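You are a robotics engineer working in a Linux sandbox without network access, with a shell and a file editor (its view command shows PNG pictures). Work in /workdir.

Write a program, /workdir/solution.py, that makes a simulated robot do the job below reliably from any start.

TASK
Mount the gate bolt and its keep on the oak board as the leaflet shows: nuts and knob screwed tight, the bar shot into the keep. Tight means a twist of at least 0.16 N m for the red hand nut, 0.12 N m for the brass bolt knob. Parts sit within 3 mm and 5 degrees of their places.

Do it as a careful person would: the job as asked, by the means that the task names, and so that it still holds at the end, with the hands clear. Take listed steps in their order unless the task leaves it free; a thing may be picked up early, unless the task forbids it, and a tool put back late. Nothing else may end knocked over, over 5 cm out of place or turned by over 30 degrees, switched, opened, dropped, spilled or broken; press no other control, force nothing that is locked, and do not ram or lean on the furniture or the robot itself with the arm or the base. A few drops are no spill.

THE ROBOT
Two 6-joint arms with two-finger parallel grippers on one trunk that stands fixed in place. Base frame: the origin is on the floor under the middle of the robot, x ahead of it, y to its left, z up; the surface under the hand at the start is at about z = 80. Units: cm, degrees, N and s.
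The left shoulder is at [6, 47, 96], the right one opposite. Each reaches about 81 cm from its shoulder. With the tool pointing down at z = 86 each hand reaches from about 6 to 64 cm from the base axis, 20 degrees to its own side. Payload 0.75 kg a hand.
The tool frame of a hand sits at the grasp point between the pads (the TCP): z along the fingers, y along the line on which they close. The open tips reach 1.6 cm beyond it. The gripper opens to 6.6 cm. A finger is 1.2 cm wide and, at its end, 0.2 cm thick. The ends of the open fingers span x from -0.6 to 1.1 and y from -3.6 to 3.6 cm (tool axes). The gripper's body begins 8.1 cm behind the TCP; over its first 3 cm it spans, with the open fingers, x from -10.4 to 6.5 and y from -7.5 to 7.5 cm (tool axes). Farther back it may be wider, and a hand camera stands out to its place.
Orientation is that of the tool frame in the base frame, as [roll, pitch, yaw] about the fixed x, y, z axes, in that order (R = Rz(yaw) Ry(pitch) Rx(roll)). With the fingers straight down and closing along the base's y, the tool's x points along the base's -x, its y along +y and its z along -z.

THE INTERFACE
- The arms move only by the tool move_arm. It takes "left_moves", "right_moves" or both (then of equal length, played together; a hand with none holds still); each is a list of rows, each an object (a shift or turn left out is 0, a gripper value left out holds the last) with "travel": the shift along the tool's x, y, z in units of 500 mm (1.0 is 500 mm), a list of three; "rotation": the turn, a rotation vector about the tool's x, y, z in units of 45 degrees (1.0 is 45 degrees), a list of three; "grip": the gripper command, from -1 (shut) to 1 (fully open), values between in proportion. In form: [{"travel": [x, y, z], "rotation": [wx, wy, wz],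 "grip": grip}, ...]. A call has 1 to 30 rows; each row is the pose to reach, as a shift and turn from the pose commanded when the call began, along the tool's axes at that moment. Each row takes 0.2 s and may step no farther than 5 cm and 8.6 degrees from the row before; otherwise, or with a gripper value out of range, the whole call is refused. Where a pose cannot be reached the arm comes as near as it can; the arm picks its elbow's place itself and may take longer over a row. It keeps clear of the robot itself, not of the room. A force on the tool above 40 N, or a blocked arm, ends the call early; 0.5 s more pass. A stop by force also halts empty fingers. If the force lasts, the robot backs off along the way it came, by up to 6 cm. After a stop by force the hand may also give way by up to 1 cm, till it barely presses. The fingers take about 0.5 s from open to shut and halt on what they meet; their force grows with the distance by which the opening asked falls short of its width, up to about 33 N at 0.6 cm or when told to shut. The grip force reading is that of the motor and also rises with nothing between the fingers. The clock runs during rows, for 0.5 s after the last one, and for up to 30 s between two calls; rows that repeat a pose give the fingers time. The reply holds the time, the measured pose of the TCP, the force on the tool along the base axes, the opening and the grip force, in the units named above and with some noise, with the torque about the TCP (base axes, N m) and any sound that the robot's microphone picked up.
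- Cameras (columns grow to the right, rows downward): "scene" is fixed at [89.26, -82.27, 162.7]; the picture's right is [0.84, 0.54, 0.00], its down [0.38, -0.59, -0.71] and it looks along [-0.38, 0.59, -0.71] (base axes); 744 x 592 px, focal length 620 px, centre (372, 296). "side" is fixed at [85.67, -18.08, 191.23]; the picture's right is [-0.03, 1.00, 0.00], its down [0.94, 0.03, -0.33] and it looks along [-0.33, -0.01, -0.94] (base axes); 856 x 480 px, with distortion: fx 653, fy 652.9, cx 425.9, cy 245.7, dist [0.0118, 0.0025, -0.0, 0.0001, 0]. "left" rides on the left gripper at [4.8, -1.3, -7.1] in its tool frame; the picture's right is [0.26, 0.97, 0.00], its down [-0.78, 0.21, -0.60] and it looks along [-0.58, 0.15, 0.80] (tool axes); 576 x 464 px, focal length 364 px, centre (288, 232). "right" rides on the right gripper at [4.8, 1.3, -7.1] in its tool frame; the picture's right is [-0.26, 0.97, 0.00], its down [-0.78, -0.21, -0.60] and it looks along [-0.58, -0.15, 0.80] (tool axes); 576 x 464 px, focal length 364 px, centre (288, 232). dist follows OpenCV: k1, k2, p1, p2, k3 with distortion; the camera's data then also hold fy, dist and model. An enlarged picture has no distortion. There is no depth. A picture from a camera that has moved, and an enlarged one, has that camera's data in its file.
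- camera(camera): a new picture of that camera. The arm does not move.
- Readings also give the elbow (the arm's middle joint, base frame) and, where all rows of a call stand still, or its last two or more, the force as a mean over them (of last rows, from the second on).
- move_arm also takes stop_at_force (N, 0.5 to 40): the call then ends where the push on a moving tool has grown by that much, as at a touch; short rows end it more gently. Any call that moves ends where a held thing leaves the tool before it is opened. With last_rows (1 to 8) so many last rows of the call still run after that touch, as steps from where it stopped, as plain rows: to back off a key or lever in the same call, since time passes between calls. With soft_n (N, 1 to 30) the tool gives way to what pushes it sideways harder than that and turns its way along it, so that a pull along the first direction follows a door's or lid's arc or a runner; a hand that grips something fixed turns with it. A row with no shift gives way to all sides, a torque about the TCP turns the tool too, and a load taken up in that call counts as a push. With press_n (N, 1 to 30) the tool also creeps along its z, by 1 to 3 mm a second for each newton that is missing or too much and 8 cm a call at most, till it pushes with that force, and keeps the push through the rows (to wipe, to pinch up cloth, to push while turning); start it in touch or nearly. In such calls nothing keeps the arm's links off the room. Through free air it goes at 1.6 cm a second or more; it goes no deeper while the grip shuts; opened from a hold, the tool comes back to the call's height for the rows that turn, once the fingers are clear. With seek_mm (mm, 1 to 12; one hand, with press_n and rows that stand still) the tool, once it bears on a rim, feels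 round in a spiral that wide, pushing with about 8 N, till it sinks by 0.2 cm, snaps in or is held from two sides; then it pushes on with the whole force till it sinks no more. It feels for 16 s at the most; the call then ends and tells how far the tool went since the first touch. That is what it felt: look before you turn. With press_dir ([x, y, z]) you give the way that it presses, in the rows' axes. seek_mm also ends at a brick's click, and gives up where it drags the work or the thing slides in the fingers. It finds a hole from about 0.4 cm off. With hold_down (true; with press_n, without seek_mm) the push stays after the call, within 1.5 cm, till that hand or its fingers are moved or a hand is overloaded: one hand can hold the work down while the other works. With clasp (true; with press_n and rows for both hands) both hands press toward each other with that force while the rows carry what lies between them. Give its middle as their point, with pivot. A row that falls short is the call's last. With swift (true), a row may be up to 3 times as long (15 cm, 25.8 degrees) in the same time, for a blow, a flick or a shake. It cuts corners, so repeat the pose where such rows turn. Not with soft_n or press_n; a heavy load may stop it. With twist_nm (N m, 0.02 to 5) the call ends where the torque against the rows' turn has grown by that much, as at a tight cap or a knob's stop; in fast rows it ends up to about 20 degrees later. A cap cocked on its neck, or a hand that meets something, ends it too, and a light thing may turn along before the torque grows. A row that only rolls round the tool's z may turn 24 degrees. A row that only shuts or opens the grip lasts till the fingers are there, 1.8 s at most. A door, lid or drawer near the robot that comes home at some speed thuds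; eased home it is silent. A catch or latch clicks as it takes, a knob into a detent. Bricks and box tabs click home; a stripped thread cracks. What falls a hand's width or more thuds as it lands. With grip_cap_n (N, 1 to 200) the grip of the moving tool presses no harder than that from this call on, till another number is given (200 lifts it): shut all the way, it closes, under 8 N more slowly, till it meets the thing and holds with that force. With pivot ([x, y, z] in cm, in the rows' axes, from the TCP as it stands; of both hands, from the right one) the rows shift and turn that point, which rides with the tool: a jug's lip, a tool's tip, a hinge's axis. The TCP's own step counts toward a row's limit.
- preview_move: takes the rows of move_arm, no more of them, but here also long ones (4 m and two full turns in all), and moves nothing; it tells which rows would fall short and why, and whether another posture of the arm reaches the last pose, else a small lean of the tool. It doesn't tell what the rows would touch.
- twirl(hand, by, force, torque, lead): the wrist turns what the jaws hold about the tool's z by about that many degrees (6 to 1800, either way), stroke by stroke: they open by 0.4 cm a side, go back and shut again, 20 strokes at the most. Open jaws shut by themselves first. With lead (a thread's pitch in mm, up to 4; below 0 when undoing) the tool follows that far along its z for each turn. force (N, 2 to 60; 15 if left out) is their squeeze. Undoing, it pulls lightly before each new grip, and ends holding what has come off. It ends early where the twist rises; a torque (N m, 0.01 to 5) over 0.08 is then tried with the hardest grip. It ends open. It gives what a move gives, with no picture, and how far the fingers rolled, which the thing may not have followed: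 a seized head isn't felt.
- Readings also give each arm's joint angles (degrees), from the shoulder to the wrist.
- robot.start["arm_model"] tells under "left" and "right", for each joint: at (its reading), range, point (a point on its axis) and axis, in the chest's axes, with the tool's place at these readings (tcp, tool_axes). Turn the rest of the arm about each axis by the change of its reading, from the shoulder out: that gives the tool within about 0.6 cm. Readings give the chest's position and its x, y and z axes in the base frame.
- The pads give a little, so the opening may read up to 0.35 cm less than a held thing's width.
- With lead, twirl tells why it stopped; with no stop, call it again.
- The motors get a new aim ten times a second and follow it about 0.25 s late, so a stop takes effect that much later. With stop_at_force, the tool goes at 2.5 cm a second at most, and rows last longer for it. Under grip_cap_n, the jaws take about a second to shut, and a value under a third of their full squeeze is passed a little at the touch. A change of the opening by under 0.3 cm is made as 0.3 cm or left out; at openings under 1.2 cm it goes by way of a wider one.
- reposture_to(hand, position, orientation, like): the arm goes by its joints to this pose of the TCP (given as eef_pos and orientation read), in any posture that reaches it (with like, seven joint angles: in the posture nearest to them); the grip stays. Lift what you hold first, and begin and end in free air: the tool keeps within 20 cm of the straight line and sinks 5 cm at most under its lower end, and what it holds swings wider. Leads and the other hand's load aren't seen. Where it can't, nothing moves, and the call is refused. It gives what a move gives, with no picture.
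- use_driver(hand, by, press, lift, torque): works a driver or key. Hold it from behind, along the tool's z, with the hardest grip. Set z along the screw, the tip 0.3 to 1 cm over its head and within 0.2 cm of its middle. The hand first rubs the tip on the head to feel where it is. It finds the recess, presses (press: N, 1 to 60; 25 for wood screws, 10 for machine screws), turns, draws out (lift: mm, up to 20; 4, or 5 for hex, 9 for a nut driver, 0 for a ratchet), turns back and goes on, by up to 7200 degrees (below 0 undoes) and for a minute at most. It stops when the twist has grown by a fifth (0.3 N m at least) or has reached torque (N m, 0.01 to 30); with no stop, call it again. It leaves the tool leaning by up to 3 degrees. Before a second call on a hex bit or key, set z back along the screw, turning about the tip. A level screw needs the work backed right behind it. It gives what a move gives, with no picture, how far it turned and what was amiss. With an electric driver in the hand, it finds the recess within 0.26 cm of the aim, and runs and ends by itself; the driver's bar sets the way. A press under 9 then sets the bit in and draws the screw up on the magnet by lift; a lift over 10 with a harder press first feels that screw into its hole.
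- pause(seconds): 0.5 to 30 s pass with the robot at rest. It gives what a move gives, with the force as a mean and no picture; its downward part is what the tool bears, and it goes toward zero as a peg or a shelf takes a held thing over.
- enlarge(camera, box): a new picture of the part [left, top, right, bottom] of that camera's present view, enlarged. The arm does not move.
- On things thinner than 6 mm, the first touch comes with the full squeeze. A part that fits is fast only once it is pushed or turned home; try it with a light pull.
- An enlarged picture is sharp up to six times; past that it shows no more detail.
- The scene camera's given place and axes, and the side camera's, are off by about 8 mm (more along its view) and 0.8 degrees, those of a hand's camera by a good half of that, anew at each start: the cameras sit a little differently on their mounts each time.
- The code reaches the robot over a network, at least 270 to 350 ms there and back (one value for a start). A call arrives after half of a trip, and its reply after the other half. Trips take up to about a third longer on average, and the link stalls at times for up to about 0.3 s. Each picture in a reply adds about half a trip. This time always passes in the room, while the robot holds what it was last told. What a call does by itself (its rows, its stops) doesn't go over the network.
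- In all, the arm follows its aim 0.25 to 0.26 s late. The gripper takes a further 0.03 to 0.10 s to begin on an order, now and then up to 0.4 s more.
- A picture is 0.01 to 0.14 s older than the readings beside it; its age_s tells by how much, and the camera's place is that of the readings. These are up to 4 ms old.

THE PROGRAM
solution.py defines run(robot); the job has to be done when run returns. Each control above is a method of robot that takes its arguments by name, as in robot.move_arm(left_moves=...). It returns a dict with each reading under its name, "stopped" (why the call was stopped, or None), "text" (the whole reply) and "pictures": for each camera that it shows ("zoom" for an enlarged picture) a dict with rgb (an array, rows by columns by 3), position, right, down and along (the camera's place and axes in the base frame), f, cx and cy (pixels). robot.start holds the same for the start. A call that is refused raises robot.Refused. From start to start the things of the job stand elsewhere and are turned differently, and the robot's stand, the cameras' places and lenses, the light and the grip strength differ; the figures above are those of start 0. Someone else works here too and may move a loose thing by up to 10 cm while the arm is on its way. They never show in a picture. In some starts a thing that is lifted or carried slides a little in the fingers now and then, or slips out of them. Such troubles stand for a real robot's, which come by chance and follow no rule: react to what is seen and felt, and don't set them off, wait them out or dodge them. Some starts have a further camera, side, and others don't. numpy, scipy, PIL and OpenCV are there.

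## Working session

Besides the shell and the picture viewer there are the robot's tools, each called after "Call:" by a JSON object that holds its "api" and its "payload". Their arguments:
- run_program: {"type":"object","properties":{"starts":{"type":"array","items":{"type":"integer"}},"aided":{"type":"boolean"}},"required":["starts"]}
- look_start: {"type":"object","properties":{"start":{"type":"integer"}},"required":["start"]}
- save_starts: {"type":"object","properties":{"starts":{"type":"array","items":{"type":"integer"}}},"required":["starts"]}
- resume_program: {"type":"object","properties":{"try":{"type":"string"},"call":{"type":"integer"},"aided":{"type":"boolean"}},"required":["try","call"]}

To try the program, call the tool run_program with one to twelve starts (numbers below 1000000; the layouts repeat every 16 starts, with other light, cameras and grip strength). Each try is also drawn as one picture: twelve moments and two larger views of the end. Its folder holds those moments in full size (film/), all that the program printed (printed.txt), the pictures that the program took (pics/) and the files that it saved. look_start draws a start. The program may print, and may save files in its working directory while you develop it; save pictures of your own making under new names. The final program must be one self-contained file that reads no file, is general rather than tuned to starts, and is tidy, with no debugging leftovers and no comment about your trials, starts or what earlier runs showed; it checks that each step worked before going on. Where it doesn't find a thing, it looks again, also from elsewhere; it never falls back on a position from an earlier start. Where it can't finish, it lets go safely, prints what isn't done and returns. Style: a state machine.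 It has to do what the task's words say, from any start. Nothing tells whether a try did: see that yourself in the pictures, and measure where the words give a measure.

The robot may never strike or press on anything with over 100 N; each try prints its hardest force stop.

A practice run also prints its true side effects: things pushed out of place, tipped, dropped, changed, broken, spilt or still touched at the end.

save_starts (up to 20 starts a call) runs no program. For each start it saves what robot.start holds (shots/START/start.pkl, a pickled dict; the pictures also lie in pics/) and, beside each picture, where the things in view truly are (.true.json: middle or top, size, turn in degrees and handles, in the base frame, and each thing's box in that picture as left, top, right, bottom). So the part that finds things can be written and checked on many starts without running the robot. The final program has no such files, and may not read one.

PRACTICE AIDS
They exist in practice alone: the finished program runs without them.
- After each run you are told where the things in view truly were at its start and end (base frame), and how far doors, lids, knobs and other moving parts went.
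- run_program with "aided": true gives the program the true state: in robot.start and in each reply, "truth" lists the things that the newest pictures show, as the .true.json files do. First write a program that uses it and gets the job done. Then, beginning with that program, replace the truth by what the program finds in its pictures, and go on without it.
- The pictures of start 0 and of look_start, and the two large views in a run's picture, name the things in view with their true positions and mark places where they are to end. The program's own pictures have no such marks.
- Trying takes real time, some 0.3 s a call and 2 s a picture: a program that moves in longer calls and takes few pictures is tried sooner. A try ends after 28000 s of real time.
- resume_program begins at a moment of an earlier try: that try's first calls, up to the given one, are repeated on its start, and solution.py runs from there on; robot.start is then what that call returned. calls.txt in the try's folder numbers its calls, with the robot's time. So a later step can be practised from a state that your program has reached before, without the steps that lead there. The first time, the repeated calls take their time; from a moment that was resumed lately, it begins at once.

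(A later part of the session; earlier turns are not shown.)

View /tmp/m0.png

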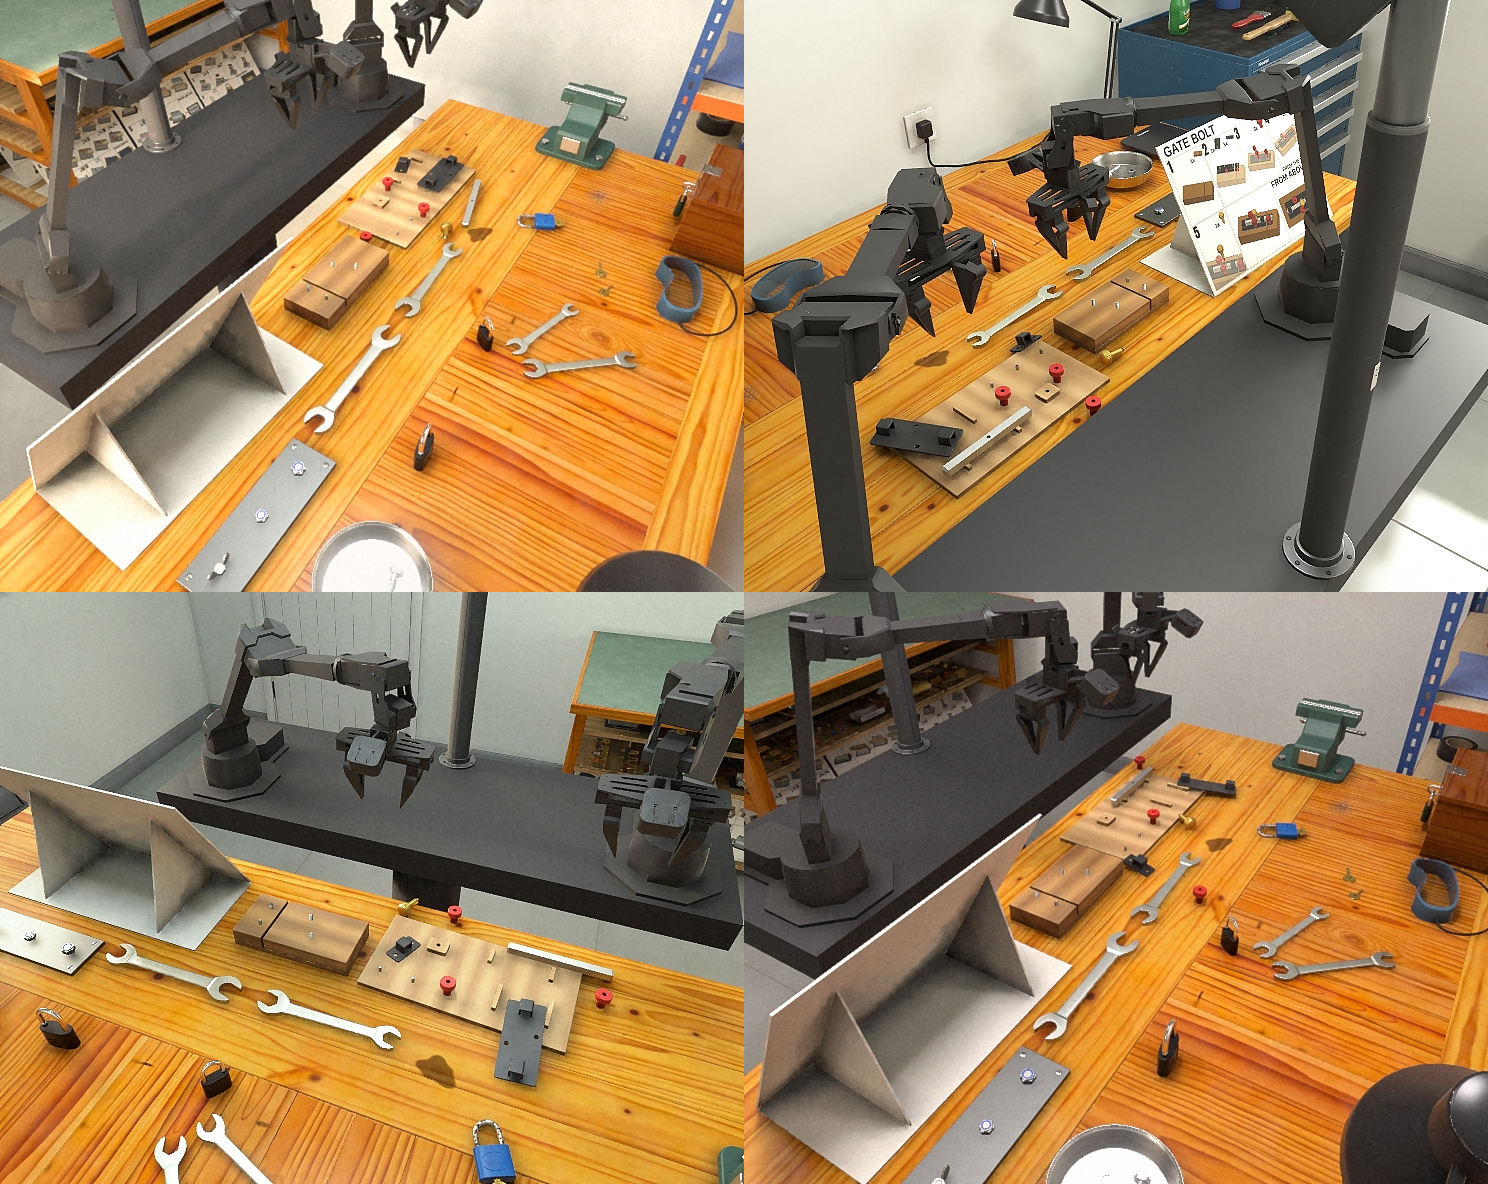

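```bash
cd /workdir; cat > /tmp/b.py <<'E'
import pickle, json, glob, numpy as np, cv2
from PIL import Image
ims=[]
for s in range(16):
    d=pickle.load(open(f'shots/{s}/start.pkl','rb'))
    p=d['pictures']['side']
    T={t['name']:t for f in glob.glob(f'shots/{s}/pics/*.true.json') for t in json.load(open(f))['things']}
    c=T['oak sample board']['centre']
    print(s,p['position'],p['rgb'].shape,p['f'],p.get('dist'),p.get('model'))
    k=7
    ys=c[1]-18+np.arange(78*k)/k; xs=c[0]-22+np.arange(48*k)/k
    X,Y=np.meshgrid(xs,ys,indexing='ij')
    P=np.stack([X,Y,np.full_like(X,81.5)],-1)-p['position']
    u=P@p['right']/(P@p['along'])*p['f']+p['cx']; v=P@p['down']/(P@p['along'])*p['f']+p['cy']
    ims.append(cv2.remap(p['rgb'],u.astype('f4'),v.astype('f4'),cv2.INTER_CUBIC))
Image.fromarray(np.vstack([np.hstack(ims[i*3:i*3+3]) for i in range(5)])).save('/tmp/side.png')
E
python3 /tmp/b.py
cat > solution.py <<'E'
def run(robot):
    import inspect
    print(type(robot), [a for a in dir(robot) if not a.startswith('_')])
    r=robot.enlarge(camera='scene', box=[400,100,600,300])
    print(r['text'])
    print({k:v for k,v in r['pictures']['zoom'].items() if k!='rgb'}, r['pictures']['zoom']['rgb'].shape)
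    r=robot.enlarge(camera='scene', box=[110,390,270,510])
    r=robot.move_arm(right_moves=[{'travel':[0,0,-0.02],'rotation':[0,0,0]}])
    print(r['text'], list(r), list(r['pictures']))
    print(robot.start.get('truth'))
    r=robot.pause(seconds=0.5)
    print(r['text'], list(r), list(r['pictures']))
    r=robot.camera(camera='right')
    print(r['text'], list(r), list(r['pictures']))
    r=robot.preview_move(right_moves=[{'travel':[0,0,-1.0],'rotation':[0,0,0]}])
    print(r['text'], list(r))
E
```

```text
0 [ 85.67 -18.08 191.23] (480, 856, 3) 653.0 [ 0.0118  0.0025 -0.      0.0001  0.    ] radial
1 [-11.89  -4.9  189.34] (480, 856, 3) 602.2 [ 0.0118  0.0025 -0.      0.0001  0.    ] radial
2 [-19.16 -70.89 205.66] (480, 856, 3) 637.8 [ 0.0118  0.0025 -0.      0.0001  0.    ] radial
3 [ 92.97 -25.47 195.7 ] (480, 856, 3) 653.0 [ 0.0118  0.0025 -0.      0.0001  0.    ] radial
4 [ 85.77   9.7  224.69] (480, 856, 3) 612.5 [ 0.0118  0.0025 -0.      0.0001  0.    ] radial
5 [ 31.35 -40.7  198.63] (480, 856, 3) 562.2 [ 0.0118  0.0025 -0.      0.0001  0.    ] radial
6 [ 63.04  -8.36 199.13] (480, 856, 3) 510.8 [ 0.0118  0.0025 -0.      0.0001  0.    ] radial
7 [-61.06 115.53 187.95] (480, 856, 3) 653.0 [ 0.0118  0.0025 -0.      0.0001  0.    ] radial
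8 [ 90.65 -18.88 223.54] (480, 856, 3) 653.0 [ 0.0118  0.0025 -0.      0.0001  0.    ] radial
9 [-43.39 -80.18 135.  ] (480, 856, 3) 631.2 [ 0.0118  0.0025 -0.      0.0001  0.    ] radial
10 [ 61.23 -10.99 200.51] (480, 856, 3) 565.7 [ 0.0118  0.0025 -0.      0.0001  0.    ] radial
11 [ 27.83  -4.89 202.75] (480, 856, 3) 563.3 [ 0.0118  0.0025 -0.      0.0001  0.    ] radial
12 [-23.47 -68.12 204.09] (480, 856, 3) 653.0 [ 0.0118  0.0025 -0.      0.0001  0.    ] radial
13 [ 60.84 -11.26 197.05] (480, 856, 3) 635.4 [ 0.0118  0.0025 -0.      0.0001  0.    ] radial
14 [ 65.16 -21.95 199.72] (480, 856, 3) 496.4 [ 0.0118  0.0025 -0.      0.0001  0.    ] radial
15 [ 76.04 -21.04 204.63] (480, 856, 3) 653.0 [ 0.0118  0.0025 -0.      0.0001  0.    ] radial
```

View /tmp/side.png

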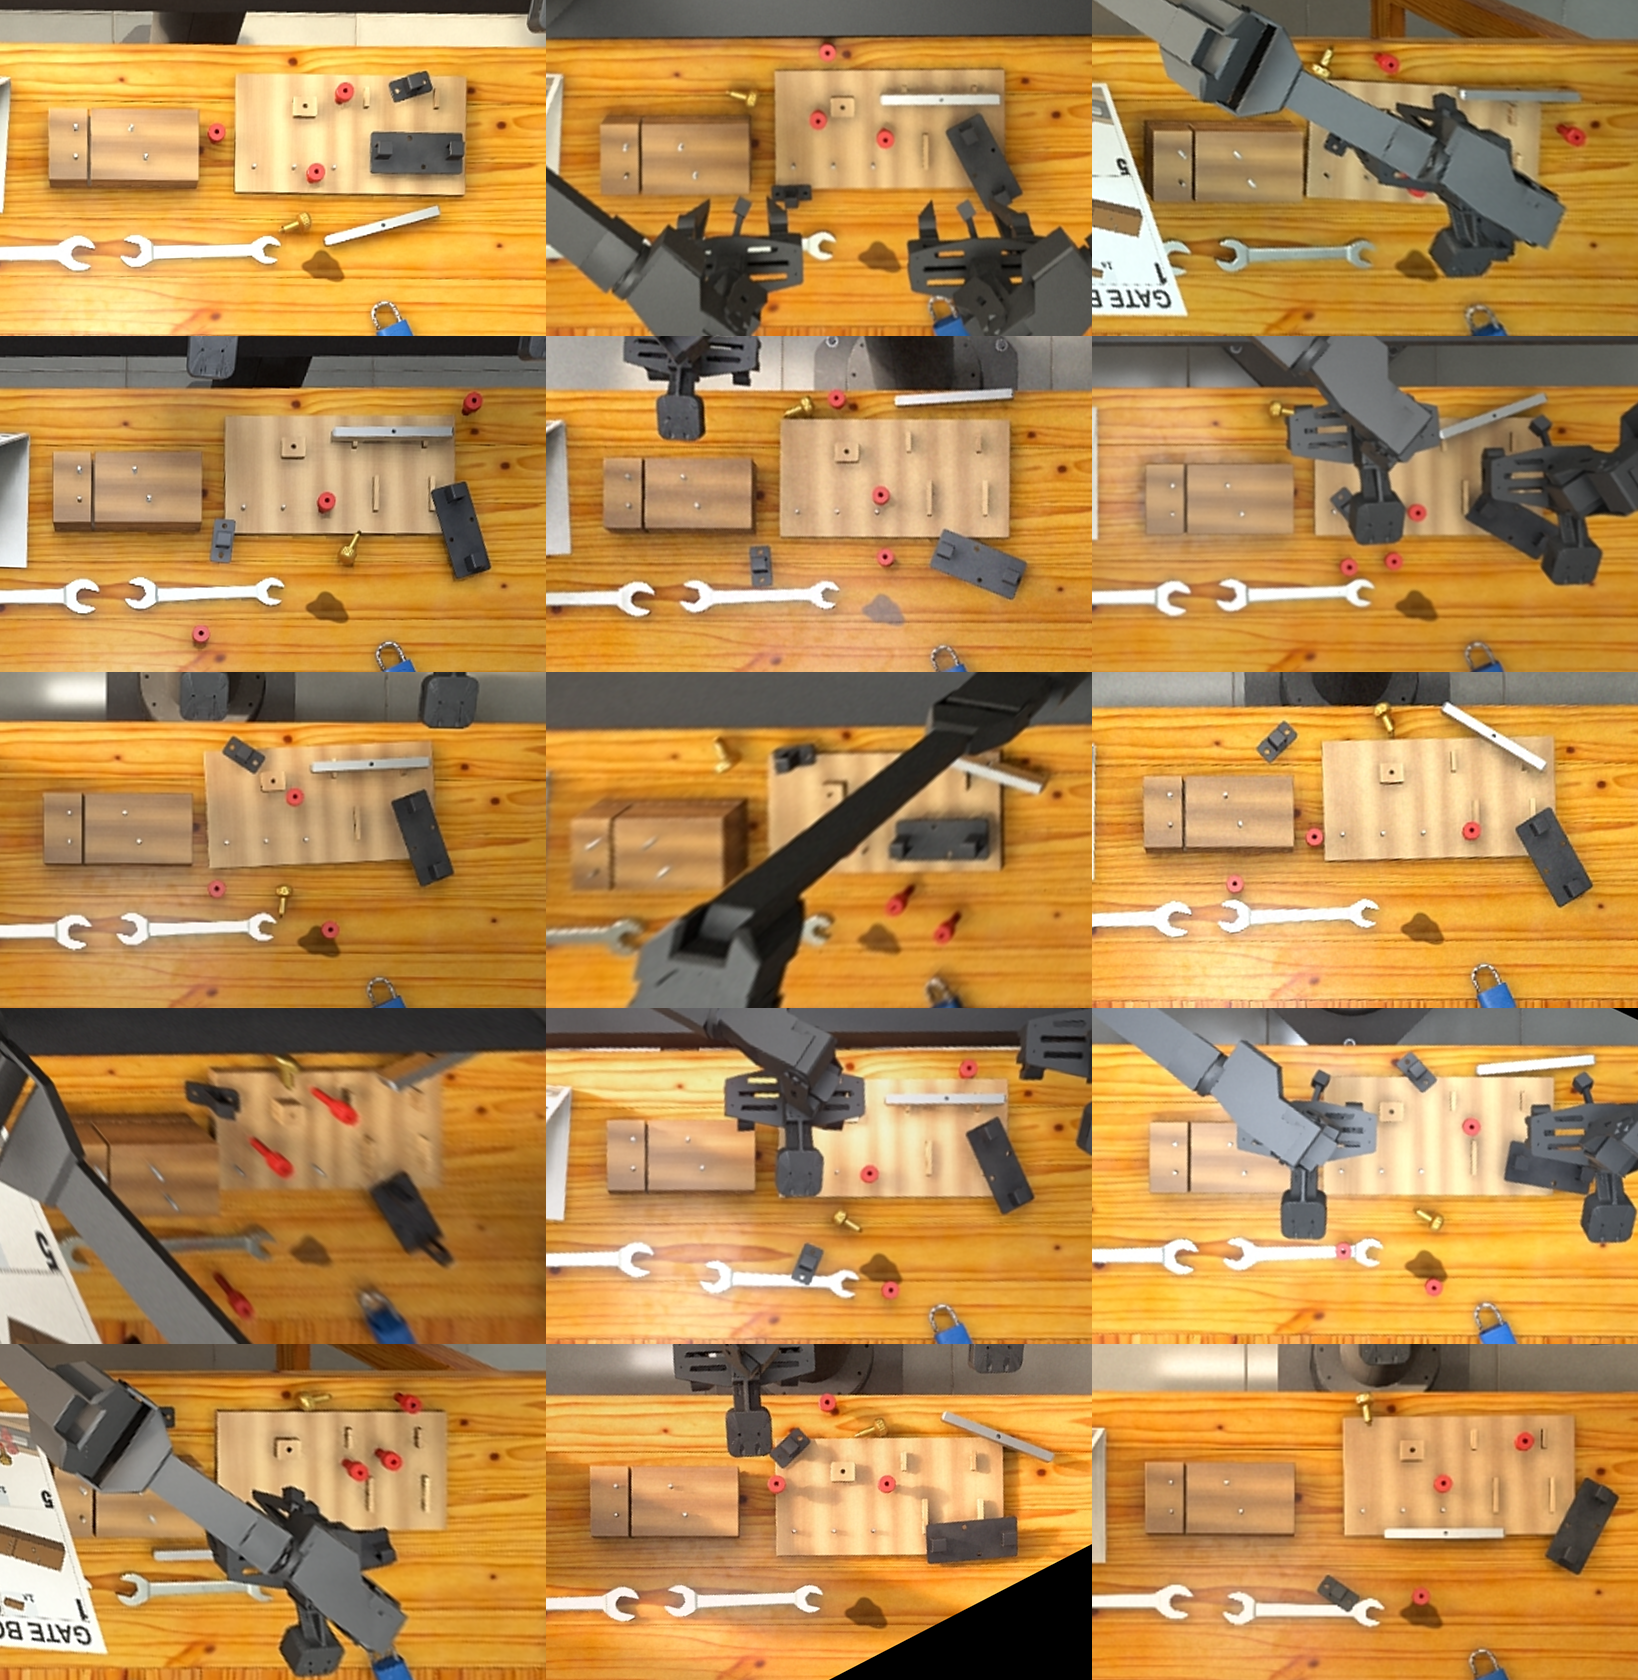

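Call:
{"api": "run_program", "payload": {"starts": [1], "aided": true}}

```text
start 1: the program ran to its end; ended at 4 s after 6 calls; force stops 0; side effects: none; picture: runs/002_start1/film.png
truly, at the start (base frame, cm): bolt plate middle [36.4, 18.7, 82.7], turned -153.0 degrees; bolt keep middle [41.5, -8.7, 81.5], turned 2.0 degrees; square steel bar middle [27.0, 12.5, 82.3], turned -90.0 degrees; red hand nut middle [32.4, 4.6, 82.3], turned 17.0 degrees; red hand nut middle [20.4, -3.4, 81.4], turned 113.0 degrees; red hand nut middle [29.7, -4.8, 82.3], turned -20.0 degrees; brass bolt knob middle [27.0, -15.6, 81.2], turned -15.0 degrees; gate bolt parts board middle [32.0, 5.5, 80.9], turned -90.0 degrees; oak sample board middle [35.0, -25.0, 82.4], turned -90.0 degrees; twenty-two millimetre spanner middle [48.8, -13.9, 80.4], turned -88.0 degrees; blue padlock shackle middle [57.5, 12.5, 80.6], slid to 0.95 (shut 0.0, open 0.9); blue padlock middle [61.3, 14.2, 80.9], turned -65.0 degrees; small padlock shackle middle [64.6, -23.2, 85.2], slid to 0.8 (shut 0.0, open 0.8); blue padlock key middle [63.2, 15.1, 80.9], turned -65.0 degrees; twenty-four millimetre spanner middle [49.6, -41.5, 80.5], turned 91.0 degrees; small padlock middle [64.6, -23.2, 81.6], turned 145.0 degrees
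truly, at the end (base frame, cm): bolt plate middle [36.4, 18.7, 82.7], turned -153.0 degrees; bolt keep middle [41.5, -8.7, 81.5], turned 2.0 degrees; square steel bar middle [27.0, 12.5, 82.3], turned -90.0 degrees; red hand nut middle [32.4, 4.6, 82.3], turned 17.0 degrees; red hand nut middle [20.4, -3.4, 81.4], turned 113.0 degrees; red hand nut middle [29.7, -4.8, 82.3], turned -20.0 degrees; brass bolt knob middle [27.0, -15.6, 81.2], turned -15.0 degrees; gate bolt parts board middle [32.0, 5.5, 80.9], turned -90.0 degrees; oak sample board middle [35.0, -25.0, 82.4], turned -90.0 degrees; twenty-two millimetre spanner middle [48.8, -13.9, 80.4], turned -88.0 degrees; blue padlock shackle middle [57.5, 12.5, 80.6], slid to 0.95 (shut 0.0, open 0.9); blue padlock middle [61.3, 14.2, 80.9], turned -65.0 degrees; blue padlock key middle [63.2, 15.1, 80.9], turned -65.0 degrees; small padlock shackle middle [64.6, -23.2, 85.2], slid to 0.8 (shut 0.0, open 0.8); twenty-four millimetre spanner middle [49.6, -41.5, 80.5], turned 91.0 degrees; small padlock middle [64.6, -23.2, 81.6], turned 145.0 degrees
truly, parts that move: blue padlock shackle slides from 0 (shut) to 9 (open) mm: 9.5 at the start, 9.5 to 9.5 on the way, 9.5 at the end; small padlock shackle slides from 0 (shut) to 8 (open) mm: 8 at the start, 8 to 8 on the way, 8 at the end
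.4], 'size': [23.0, 4.6, 0.9], 'yaw': -88.0, 'tilt': 0, 'foot_top_z': [80.0, 80.9]}, {'name': 'blue padlock shackle', 'centre': [57.5, 12.5, 80.6], 'handles': [[56.4, 11.9, 80.6]], 'moves': 'slides', 'axis': [-0.91, -0.42, 0.0], 'now': 0.95, 'shut_open': [0.0, 0.9]}, {'name': 'blue padlock', 'centre': [61.3, 14.2, 80.9], 'size': [4.5, 1.8, 3.9], 'yaw': -65.0, 'tilt': 90, 'foot_top_z': [80.0, 81.8]}, {'name': 'small padlock shackle', 'centre': [64.6, -23.2, 85.2], 'handles': [[64.6, -23.2, 86.2]], 'moves': 'slides', 'axis': [0.0, 0.0, 1.0], 'now': 0.8, 'shut_open': [0.0, 0.8]}, {'name': 'blue padlock key', 'centre': [63.2, 15.1, 80.9], 'size': [2.2, 0.2, 4.3], 'yaw': -65.0, 'tilt': 90, 'foot_top_z': [80.8, 81.0]}, {'name': 'twenty-four millimetre spanner', 'centre': [49.6, -41.5, 80.5], 'size': [25.1, 5.1, 0.9], 'yaw': 91.0, 'tilt': 0, 'foot_top_z': [80.0, 80.9]}, {'name': 'small padlock', 'centre': [64.6, -23.2, 81.6], 'size': [3.8, 1.5, 3.3], 'yaw': 145.0, 'tilt': 0, 'foot_top_z': [80.0, 83.3]}]
clock: 3.1
left_eef_pos: [33.24, 11.75, 102.32]
left_orientation: [179.3, -0.7, 179.8]
left_ft_force: [-3.1, 2.9, -2.3]
left_mean force: [-2.57, 3.09, -2.25]
left_moment: [-0.18, -0.17, 0.01]
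left_grip_width: 6.6
left_finger_force: 0.0
left_joint angles: [52.2, 17.9, 0.0, 72.9, 0.1, 90.2, 52.0]
left_elbow: [15.11, 35.21, 122.68]
right_eef_pos: [32.54, -13.7, 103.35]
right_orientation: [-179.3, -0.6, -179.7]
right_ft_force: [-3.1, -5.1, -3.6]
right_mean force: [-4.18, -5.54, -3.69]
right_moment: [0.18, -0.08, -0.02]
right_grip_width: 6.6
right_finger_force: 0.0
right_joint angles: [51.4, 13.8, 0.0, 77.0, 0.0, 90.2, 51.1]
right_elbow: [14.11, -36.9, 123.7]
chest position: [0.02, -0.0, 96.0]
chest axes: [[1.0, 0.0, 0.0], [0.0, 1.0, 0.0], [0.0, 0.0, 1.0]] ['stopped', 'text', 'clock', 'left_eef_pos', 'left_orientation', 'left_ft_force', 'left_mean force', 'left_moment', 'left_grip_width', 'left_finger_force', 'left_joint angles', 'left_elbow', 'right_eef_pos', 'right_orientation', 'right_ft_force', 'right_mean force', 'right_moment', 'right_grip_width', 'right_finger_force', 'right_joint angles', 'right_elbow', 'chest position', 'chest axes', 'truth', 'pictures'] []
taken ['stopped', 'text', 'taken', 'truth', 'pictures'] ['right']
right hand would fall short: row 1 (row 1: joint 5 at its end (1 is at the shoulder); short by 35.7 cm and 0.0 degrees; no clear posture reaches the last pose from here) ['stopped', 'text', 'right hand would fall short', 'truth', 'pictures']
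```

```bash
cd /workdir; ls -R runs | head -60; head -c 2500 runs/002_start1/printed.txt; cat runs/002_start1/calls.txt; ls pics
```

```text
runs:
002_start1

runs/002_start1:
calls.txt
film
film.png
pics
printed.txt
solution.py

runs/002_start1/film:
00_0s.png
01_0s.png
02_0s.png
03_0s.png
04_0s.png
05_0s.png
06_4s.png
07_4s.png
08_4s.png
09_4s.png
10_4s.png
11_4s.png

runs/002_start1/pics:
000_left.json
000_left.png
000_right.json
000_right.png
000_scene.json
000_scene.png
000_side.json
000_side.png
001_zoom.json
001_zoom.png
002_zoom.json
002_zoom.png
005_right.json
005_right.png
<class '__main__.Robot'> ['Refused', 'start']
2.96 times; it has an f, cx and cy of its own
{'position': array([-45.85,  66.32, 168.28]), 'right': array([-0.7586, -0.6515,  0.    ]), 'down': array([-0.3716,  0.4328, -0.8213]), 'along': array([ 0.5351, -0.6231, -0.5704]), 'f': 2407.2, 'cx': -6.9, 'cy': 580.2, 'age_s': 0.053} (592, 744, 3)
clock: 1.8
left_eef_pos: [33.24, 11.75, 102.32]
left_orientation: [179.3, -0.7, 179.8]
left_ft_force: [-2.7, 3.8, -1.4]
left_moment: [-0.21, -0.15, -0.03]
left_grip_width: 6.6
left_finger_force: 0.0
left_joint angles: [52.2, 17.9, 0.0, 72.9, 0.2, 90.2, 52.0]
left_elbow: [15.11, 35.21, 122.68]
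right_eef_pos: [32.53, -13.71, 103.32]
right_orientation: [-179.2, -0.6, -179.7]
right_ft_force: [-3.9, -5.5, -3.9]
right_moment: [0.17, -0.06, -0.01]
right_grip_width: 6.6
right_finger_force: 0.1
right_joint angles: [51.4, 13.8, 0.0, 77.0, 0.0, 90.2, 51.1]
right_elbow: [14.11, -36.9, 123.7]
right joints allow a turn about the tool's z of: [120.0, -220.0]
chest position: [0.02, -0.0, 96.0]
chest axes: [[1.0, 0.0, 0.0], [0.0, 1.0, 0.0], [0.0, 0.0, 1.0]] ['stopped', 'text', 'clock', 'left_eef_pos', 'left_orientation', 'left_ft_force', 'left_moment', 'left_grip_width', 'left_finger_force', 'left_joint angles', 'left_elbow', 'right_eef_pos', 'right_orientation', 'right_ft_force', 'right_moment', 'right_grip_width', 'right_finger_force', 'right_joint angles', 'right_elbow', "right joints allow a turn about the tool's z of", 'chest position', 'chest axes', 'truth', 'pictures'] []
[{'name': 'bolt plate', 'centre': [36.4, 18.7, 82.7], 'size': [13.0, 5.8, 2.0], 'yaw': -153.0, 'tilt': 0, 'foot_top_z': [81.7, 83.7]}, {'name': 'bolt keep', 'centre': [41.5, -8.7, 81.5], 'size': [3.0, 5.8, 2.0], 'yaw': 2.0, 'tilt': 23, 'foot_top_z': [80.0, 83.1]}, {'name': 'square steel bar', 'centre': [27.0, 12.5, 82.3], 'size': [17.0, 1.3, 1.3], 'yaw': -90.0, 'tilt': 0, 'foot_top_z': [81.7, 83.0]}, {'name': 'red hand nut', 'centre': [32.4, 4.6, 82.3], 'size': [2.4, 2.4, 2.8], 'yaw': 17.0, 'tilt': 0, 'foot_top_z': [80.9, 83.7]}, {'name': 'red hand nut', 'centre': [20.4, -3.4, 81.4], 'size': [2.4, 2.4, 2.8], 'yaw': 113.0, 'tilt': 0, 'foot_top_z': [80.0, 82.8]}, {'name': 'red hand nut', 'centre': [29.7, -4.8, 82.3], 'size': [2.4, 2.4, 2.8], 'yaw': -20.0, 'tilt': 0, 'foot_top_z': [80.9, 83.7]}, {'name': 'brass bolt knob', 'centre': [27.0, -15.6, 81.2], 'size': [2.5, 2.5, 4.8], 'yaw': -15.0, 'tilt': 90,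 'foot_top_z': [79.8, 82.7]}, {'name': 'gate bolt parts board', 'c1 0.2 s enlarge
2 0.6 s enlarge
3 1.8 s move_arm
4 3.1 s pause
5 3.4 s camera
6 3.8 s preview_move
```

View /workdir/runs/002_start1/pics/001_zoom.png

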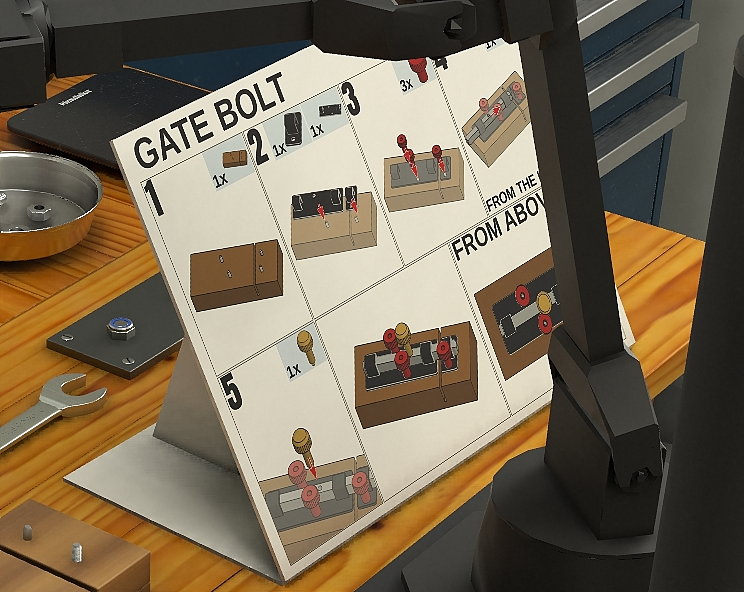

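View /workdir/runs/002_start1/pics/002_zoom.png

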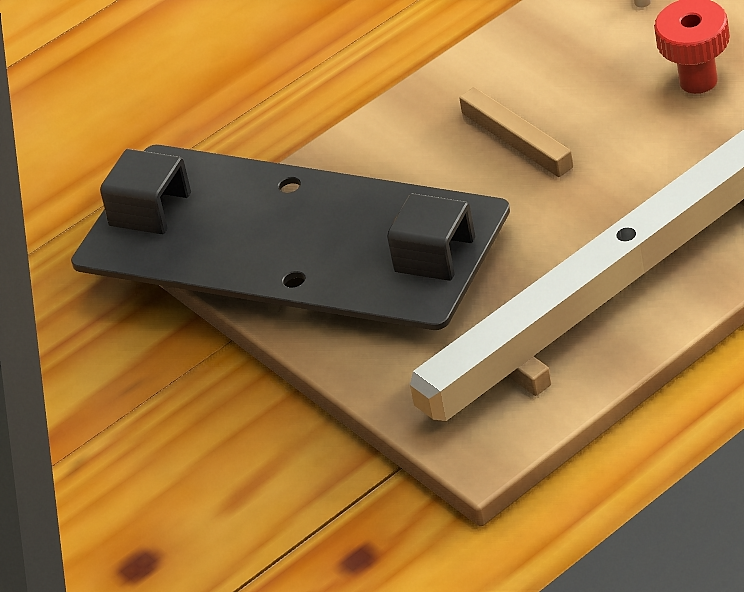

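View /workdir/runs/002_start1/film.png

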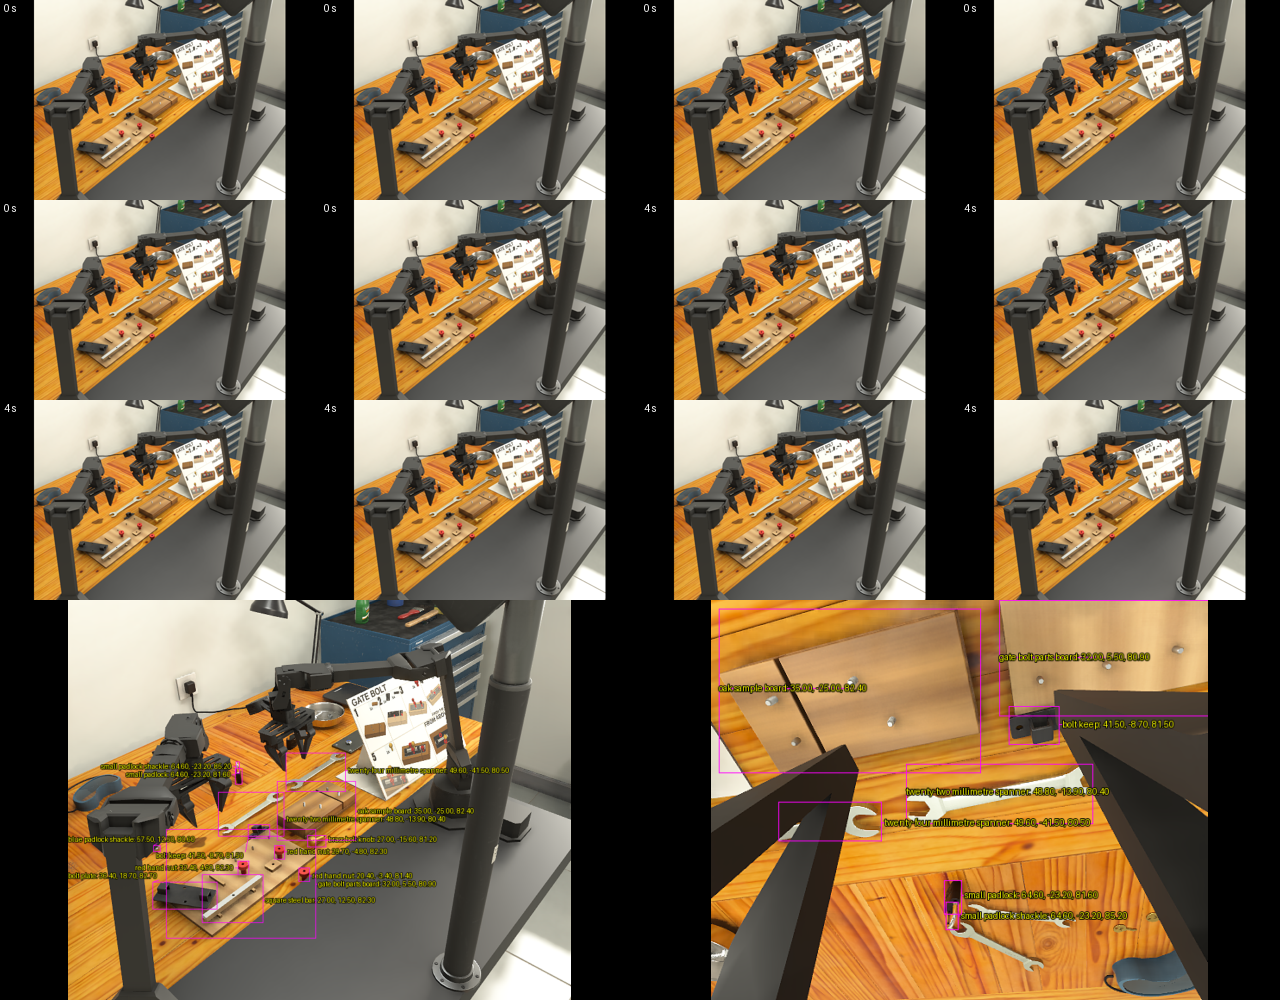

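```bash
mkdir -p /workdir/dev; cd /workdir; cat > dev/base0.py <<'E'
import numpy as np, pickle, os, time
from scipy.spatial.transform import Rotation as Rot
def rv(v): return Rot.from_rotvec(np.radians(v)).as_matrix()
def logr(R): return np.degrees(Rot.from_matrix(R).as_rotvec())
DOWN=np.diag([-1.,1,-1])
def down(yaw=0,pitch=0,roll=0): return rv([0,0,yaw])@rv([0,pitch,0])@rv([roll,0,0])@DOWN
class Arm:
    def __init__(s,robot,name):
        s.robot=robot;s.n=name;s.r=robot.start;s.p,s.R=s.meas();s.grip=1.
    def meas(s):
        return np.array(s.r[s.n+'_eef_pos']),Rot.from_euler('xyz',s.r[s.n+'_orientation'],degrees=True).as_matrix()
    def go(s,p,R=None,grip=None,step=3.,astep=8.,hold=0,**kw):
        p=np.array(p,float);R=s.R if R is None else R
        while True:
            d=s.R.T@(p-s.p);w=logr(s.R.T@R)
            n=max(1,int(np.ceil(max(np.linalg.norm(d)/step,np.linalg.norm(w)/astep))))
            m=min(n,30-hold)
            if grip is not None:s.grip=grip
            rows=[dict(travel=list(d*(i+1)/n/50),rotation=list(w*(i+1)/n/45),grip=s.grip) for i in range(m)]
            rows+=[rows[-1]]*hold
            s.r=s.robot.move_arm(**{s.n+'_moves':rows},**kw)
            s.p=s.p+s.R@d*m/n;s.R=s.R@rv(w*m/n)
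            if s.r['stopped']:print('STOP',s.r['stopped']);break
            if m==n:break
        return s.r
    def err(s):
        p,R=s.meas();return np.round(p-s.p,2),np.round(logr(R@s.R.T),1)
LOG=[]
def shot(robot,arm,cam,box=None,tag=''):
    r=robot.camera(camera=cam) if box is None else robot.enlarge(camera=cam,box=box)
    p=r['pictures'][cam if box is None else 'zoom']
    LOG.append(dict(tag=tag,cam=cam,pic=p,read={k:v for k,v in arm.r.items() if k not in('pictures','text')},truth=r.get('truth')))
    return p
def dump(): pickle.dump(LOG,open('log.pkl','wb'))
E
cat > /tmp/e.py <<'E'
def run(robot):
    print(os.getcwd(), os.path.exists('/workdir/dev/base0.py'))
    A=Arm(robot,'right');L=Arm(robot,'left')
    A.go([26,-20,118],down());print(A.err())
    A.go([24,-42,116],down(0,-20));print(A.err())
    shot(robot,A,'right')
    A.go([25,-50,116],down(10,-20));print(A.err())
    shot(robot,A,'right')
    shot(robot,A,'right',[170,120,400,305])
    A.go([26,-20,118],down());print(A.err())
    for p,R in [([45,-8,100],down()),([45,-10,94],down()),([45,-10,90],down()),([45,-8,94],down(45)),([45,-8,94],down(90)),([45,-8,94],down(-45)),([45,-8,94],down(-90)),([45,-8,100],down(0,20)),([45,-16,92],down(0,0))]:
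        t=time.time()
        A.go(p,R);print(A.err(),A.r['right_ft_force'],A.r['right_joint angles'],A.r["right joints allow a turn about the tool's z of"],time.time()-t)
        shot(robot,A,'right')
    shot(robot,A,'right',[200,40,400,200])
    dump()
E
cat dev/base0.py /tmp/e.py > solution.py
```

```text
(no output)
```

Call:
{"api": "run_program", "payload": {"starts": [2], "aided": true}}

```text
start 2: the program ran to its end; ended at 36 s after 26 calls; force stops 0; side effects: none; picture: runs/003_start2/film.png
truly, at the start (base frame, cm): bolt plate middle [52.7, 29.1, 82.0], turned -177.0 degrees; bolt keep middle [41.5, 7.3, 81.9], turned -115.0 degrees; square steel bar middle [35.4, 32.2, 81.5], turned 89.0 degrees; red hand nut middle [47.9, 16.7, 82.3], turned -93.0 degrees; red hand nut middle [41.0, 39.5, 81.4], turned -144.0 degrees; red hand nut middle [30.9, 13.3, 81.4], turned -166.0 degrees; brass bolt knob middle [31.0, 4.9, 81.2], turned -115.0 degrees; oak sample board middle [45.0, -10.0, 82.4], turned -90.0 degrees; gate bolt parts board middle [43.0, 19.4, 80.9], turned -93.0 degrees; twenty-two millimetre spanner middle [58.8, 1.1, 80.4], turned -88.0 degrees; blue padlock shackle middle [67.5, 27.5, 80.6], slid to 0.95 (shut 0.0, open 0.9); blue padlock middle [71.3, 29.2, 80.9], turned -65.0 degrees; twenty-four millimetre spanner middle [59.6, -26.5, 80.5], turned 91.0 degrees
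truly, at the end (base frame, cm): bolt plate middle [52.7, 29.1, 82.0], turned -177.0 degrees; bolt keep middle [41.5, 7.3, 81.9], turned -115.0 degrees; square steel bar middle [35.4, 32.2, 81.5], turned 89.0 degrees; red hand nut middle [47.9, 16.7, 82.3], turned -93.0 degrees; red hand nut middle [41.0, 39.5, 81.4], turned -144.0 degrees; red hand nut middle [30.9, 13.3, 81.4], turned -166.0 degrees; brass bolt knob middle [31.0, 4.9, 81.2], turned -115.0 degrees; oak sample board middle [45.0, -10.0, 82.4], turned -90.0 degrees; twenty-four millimetre spanner middle [59.6, -26.5, 80.5], turned 91.0 degrees; twenty-two millimetre spanner middle [58.8, 1.1, 80.4], turned -88.0 degrees; gate bolt leaflet middle [44.3, -47.1, 93.3], turned -90.0 degrees; gate bolt parts board middle [43.0, 19.4, 80.9], turned -93.0 degrees; small padlock shackle middle [74.6, -8.2, 85.2], slid to 0.8 (shut 0.0, open 0.8); small padlock middle [74.6, -8.2, 81.6], turned 145.0 degrees; large lock nut middle [62.0, -45.5, 81.3], turned -90.0 degrees; big padlock shackle middle [76.3, -33.4, 86.2], slid to 1.05 (shut 0.0, open 1.1)
truly, parts that move: blue padlock shackle slides from 0 (shut) to 9 (open) mm: 9.5 at the start, 9.5 to 9.5 on the way, 9.5 at the end; small padlock shackle slides from 0 (shut) to 8 (open) mm: 8 at the start, 8 to 8 on the way, 8 at the end; big padlock shackle slides from 0 (shut) to 11 (open) mm: 10.5 at the start, 10.5 to 10.5 on the way, 10.5 at the end
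/workdir/runs/003_start2 True
(array([ 0.38,  0.32, -0.47]), array([-0.2,  0.3, -0.2]))
(array([-0.39, -0.2 , -0.18]), array([ 0.8, -0. , -0.1]))
(array([-0.4 , -0.44, -0.6 ]), array([ 1.2,  0. , -0.5]))
(array([-0.27, -0.48, -0.11]), array([ 0.4, -0.5, -0.1]))
(array([-0.33, -0.02, -0.07]), array([-0.1,  0.1, -0.3])) [-12.2, -11.9, -5.3] [45.2, 46.9, 0.0, 28.1, 0.1, 105.1, 45.4] [130.0, -220.0] 2.153566360473633
(array([ 0.05,  0.08, -1.08]), array([-0.7,  0.8, -0.3])) [14.6, 14.6, 0.5] [43.5, 41.3, 0.0, 51.9, 0.1, 87.9, 43.7] [130.0, -210.0] 1.1724154949188232
(array([-0.02,  0.02, -0.37]), array([-0.1,  0.2, -0.2])) [8.7, 7.8, 1.9] [43.5, 41.2, 0.0, 58.4, 0.1, 80.6, 43.7] [130.0, -210.0] 1.05946683883667
(array([ 0.08, -0.23,  0.32]), array([ 0.2,  0.4, -0.4])) [-13.4, -12.8, -3.3] [44.6, 43.9, 0.0, 44.6, 0.4, 91.6, 0.1] [170.0, -170.0] 1.6543700695037842
(array([ 0.04, -0.07,  0.29]), array([ 0.3,  0.3, -0.5])) [-11.7, -12.8, -3.8] [44.8, 44.1, 0.0, 44.3, 0.4, 91.6, -44.8] [220.0, -130.0] 1.6936359405517578
(array([-0.03,  0.03,  0.22]), array([0.3, 0.3, 0.3])) [-6.1, -6.1, -1.5] [44.9, 44.2, 0.0, 44.3, 0.5, 91.6, 89.5] [80.0, -260.0] 3.26531982421875
(array([-0.02,  0.04,  0.22]), array([0.3, 0.4, 0.4])) [-4.9, -5.7, -1.0] [44.9, 44.2, 0.0, 44.2, 0.5, 91.6, 134.4] [40.0, -310.0] 1.5947039127349854
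(array([-0.28, -0.11, -2.64]), array([ -7.5,  -6.9, -41. ])) [-7.9, -6.4, -1.1] [41.4, 55.8, 0.0, 16.7, 11.3, 112.9, 87.1] [80.0, -260.0] 1.7657315731048584
(array([-4.51,  0.9 , -2.74]), array([ -7.5,  -6.3, -40.7])) [10.7, 10.4, -1.9] [46.4, 30.0, 0.0, 79.7, -8.8, 74.9, 89.7] [80.0, -260.0] 1.4768033027648926
```

```bash
cd /workdir; ls runs/003_start2/pics | grep png; cat > dev/mont.py <<'E'
import sys
from PIL import Image
def mont(files,out,cols=3,scale=1.0):
    ims=[Image.open(f).convert('RGB') if isinstance(f,str) else Image.fromarray(f) for f in files]
    w=int(max(i.width for i in ims)*scale);h=int(max(i.height for i in ims)*scale)
    M=Image.new('RGB',(w*min(cols,len(ims)),h*((len(ims)+cols-1)//cols)))
    for k,i in enumerate(ims): M.paste(i.resize((int(i.width*scale),int(i.height*scale)),Image.LANCZOS),((k%cols)*w,(k//cols)*h))
    M.save(out)
if __name__=='__main__': mont(sys.argv[4:],sys.argv[1],int(sys.argv[2]),float(sys.argv[3]))
E
cd runs/003_start2/pics; python3 ../../../dev/mont.py /tmp/m.png 3 1 $(ls *.png | grep -v ^000 | head -6)
```

```text
000_left.png
000_right.png
000_scene.png
000_side.png
004_right.png
006_right.png
007_zoom.png
011_right.png
013_right.png
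016_right.png
018_right.png
021_right.png
023_right.png
026_right.png
028_right.png
031_right.png
032_zoom.png
```

View /tmp/m.png

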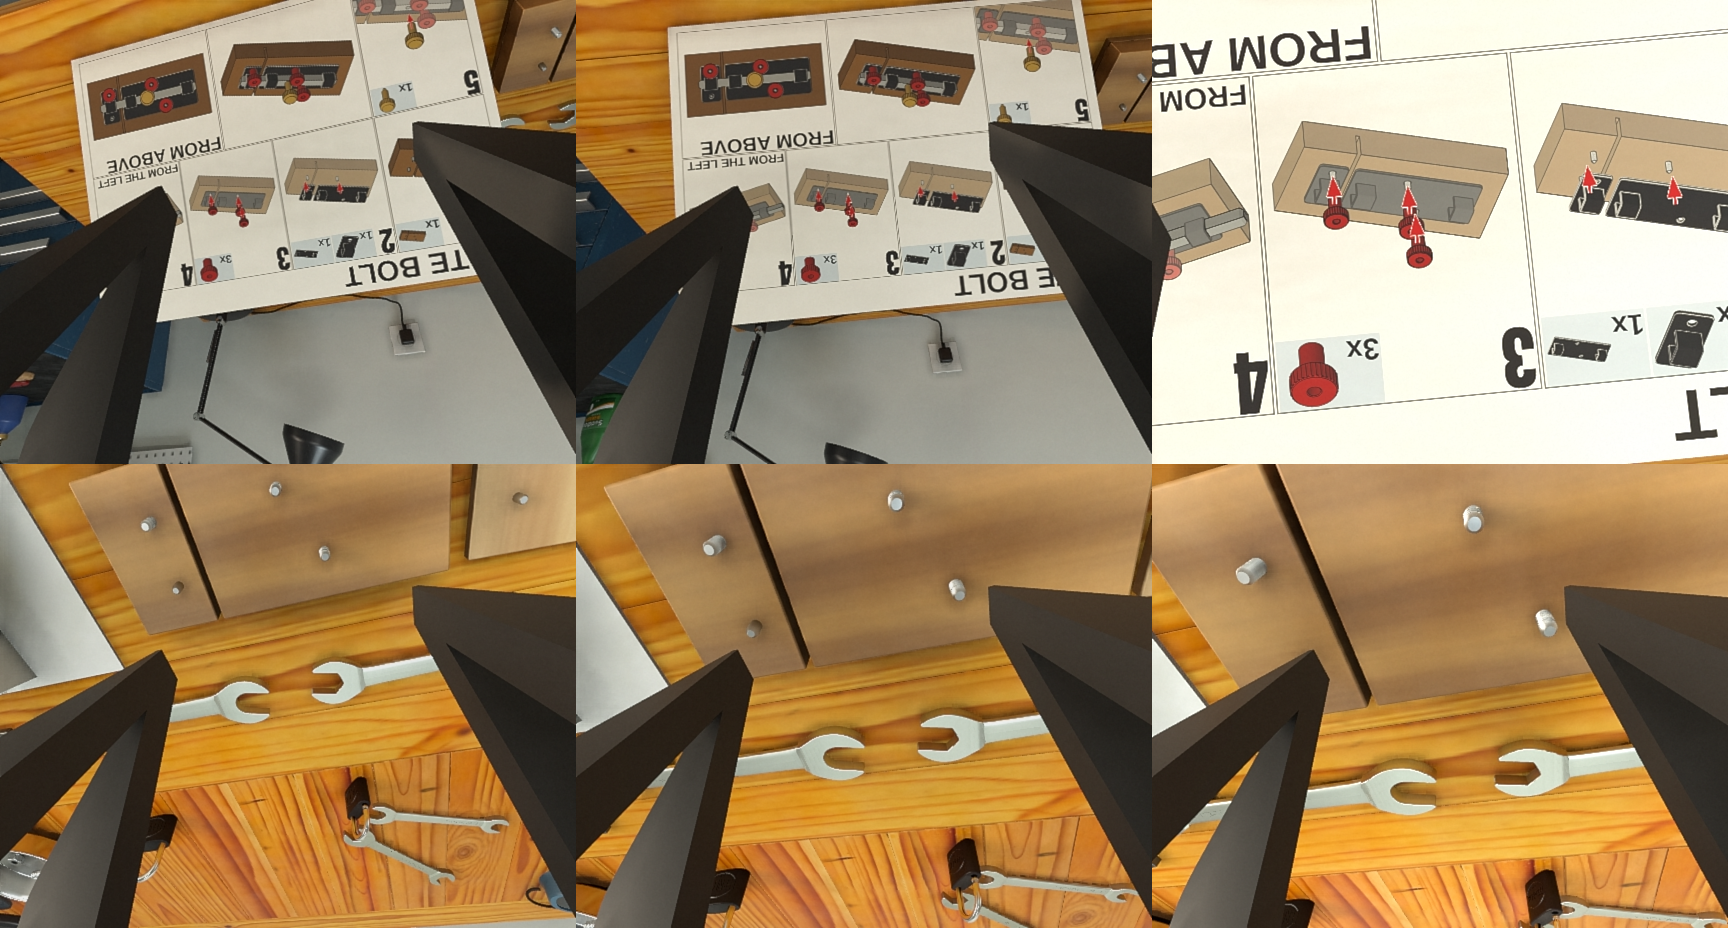

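```bash
cd /workdir; cat > /tmp/e.py <<'E'
def run(robot):
    A=Arm(robot,'right');L=Arm(robot,'left')
    A.go([26,-20,118],down())
    A.go([25,-50,116],down(10,-20))
    shot(robot,A,'right',[90,20,270,165],'leaf')
    shot(robot,A,'right',[250,10,430,155],'leaf')
    A.go([22,-56,116],down(10,-20))
    shot(robot,A,'right',[140,100,340,260],'leaf')
    A.go([26,-20,118],down())
    A.go([38,-18,92],down());print(A.err())
    D=[]
    for ax in range(3):
        for k in [1]*7+[-1]*14+[1]*7:
            d=np.zeros(3);d[ax]=0.15*k
            A.go(A.p+d)
            p,R=A.meas()
            D.append((ax,A.p.copy(),p,logr(R@A.R.T),A.r['right_ft_force'],A.r['right_joint angles']))
            if len(D)%2: shot(robot,A,'right',None,f'step{len(D)-1}')
    pickle.dump(D,open('steps.pkl','wb'))
    for z in (98,92,88):
      for yaw in (-80,-40,0,40,80,120):
        A.go([40,-15,z],down(yaw));shot(robot,A,'right',None,'pose')
    A.go([40,-15,96],down())
    for pit,rol in ((-15,0),(-30,0),(-45,0),(15,0),(0,20),(0,-20)):
        A.go([40,-15,96],down(0,pit,rol));shot(robot,A,'right',None,'pose');print(A.err())
    A.go([36,-5,100],down())
    for g in (1,0.5,0,-0.5,-1):
        A.go(A.p,grip=g,hold=3);print(g,A.r['right_grip_width'],A.r['right_finger_force']);shot(robot,A,'right',None,'grip')
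    shot(robot,A,'side',[420,0,660,135],'hand')
    shot(robot,A,'scene',[200,20,450,220],'hand')
    dump()
E
cat dev/base0.py /tmp/e.py > solution.py
```

```text
(no output)
```

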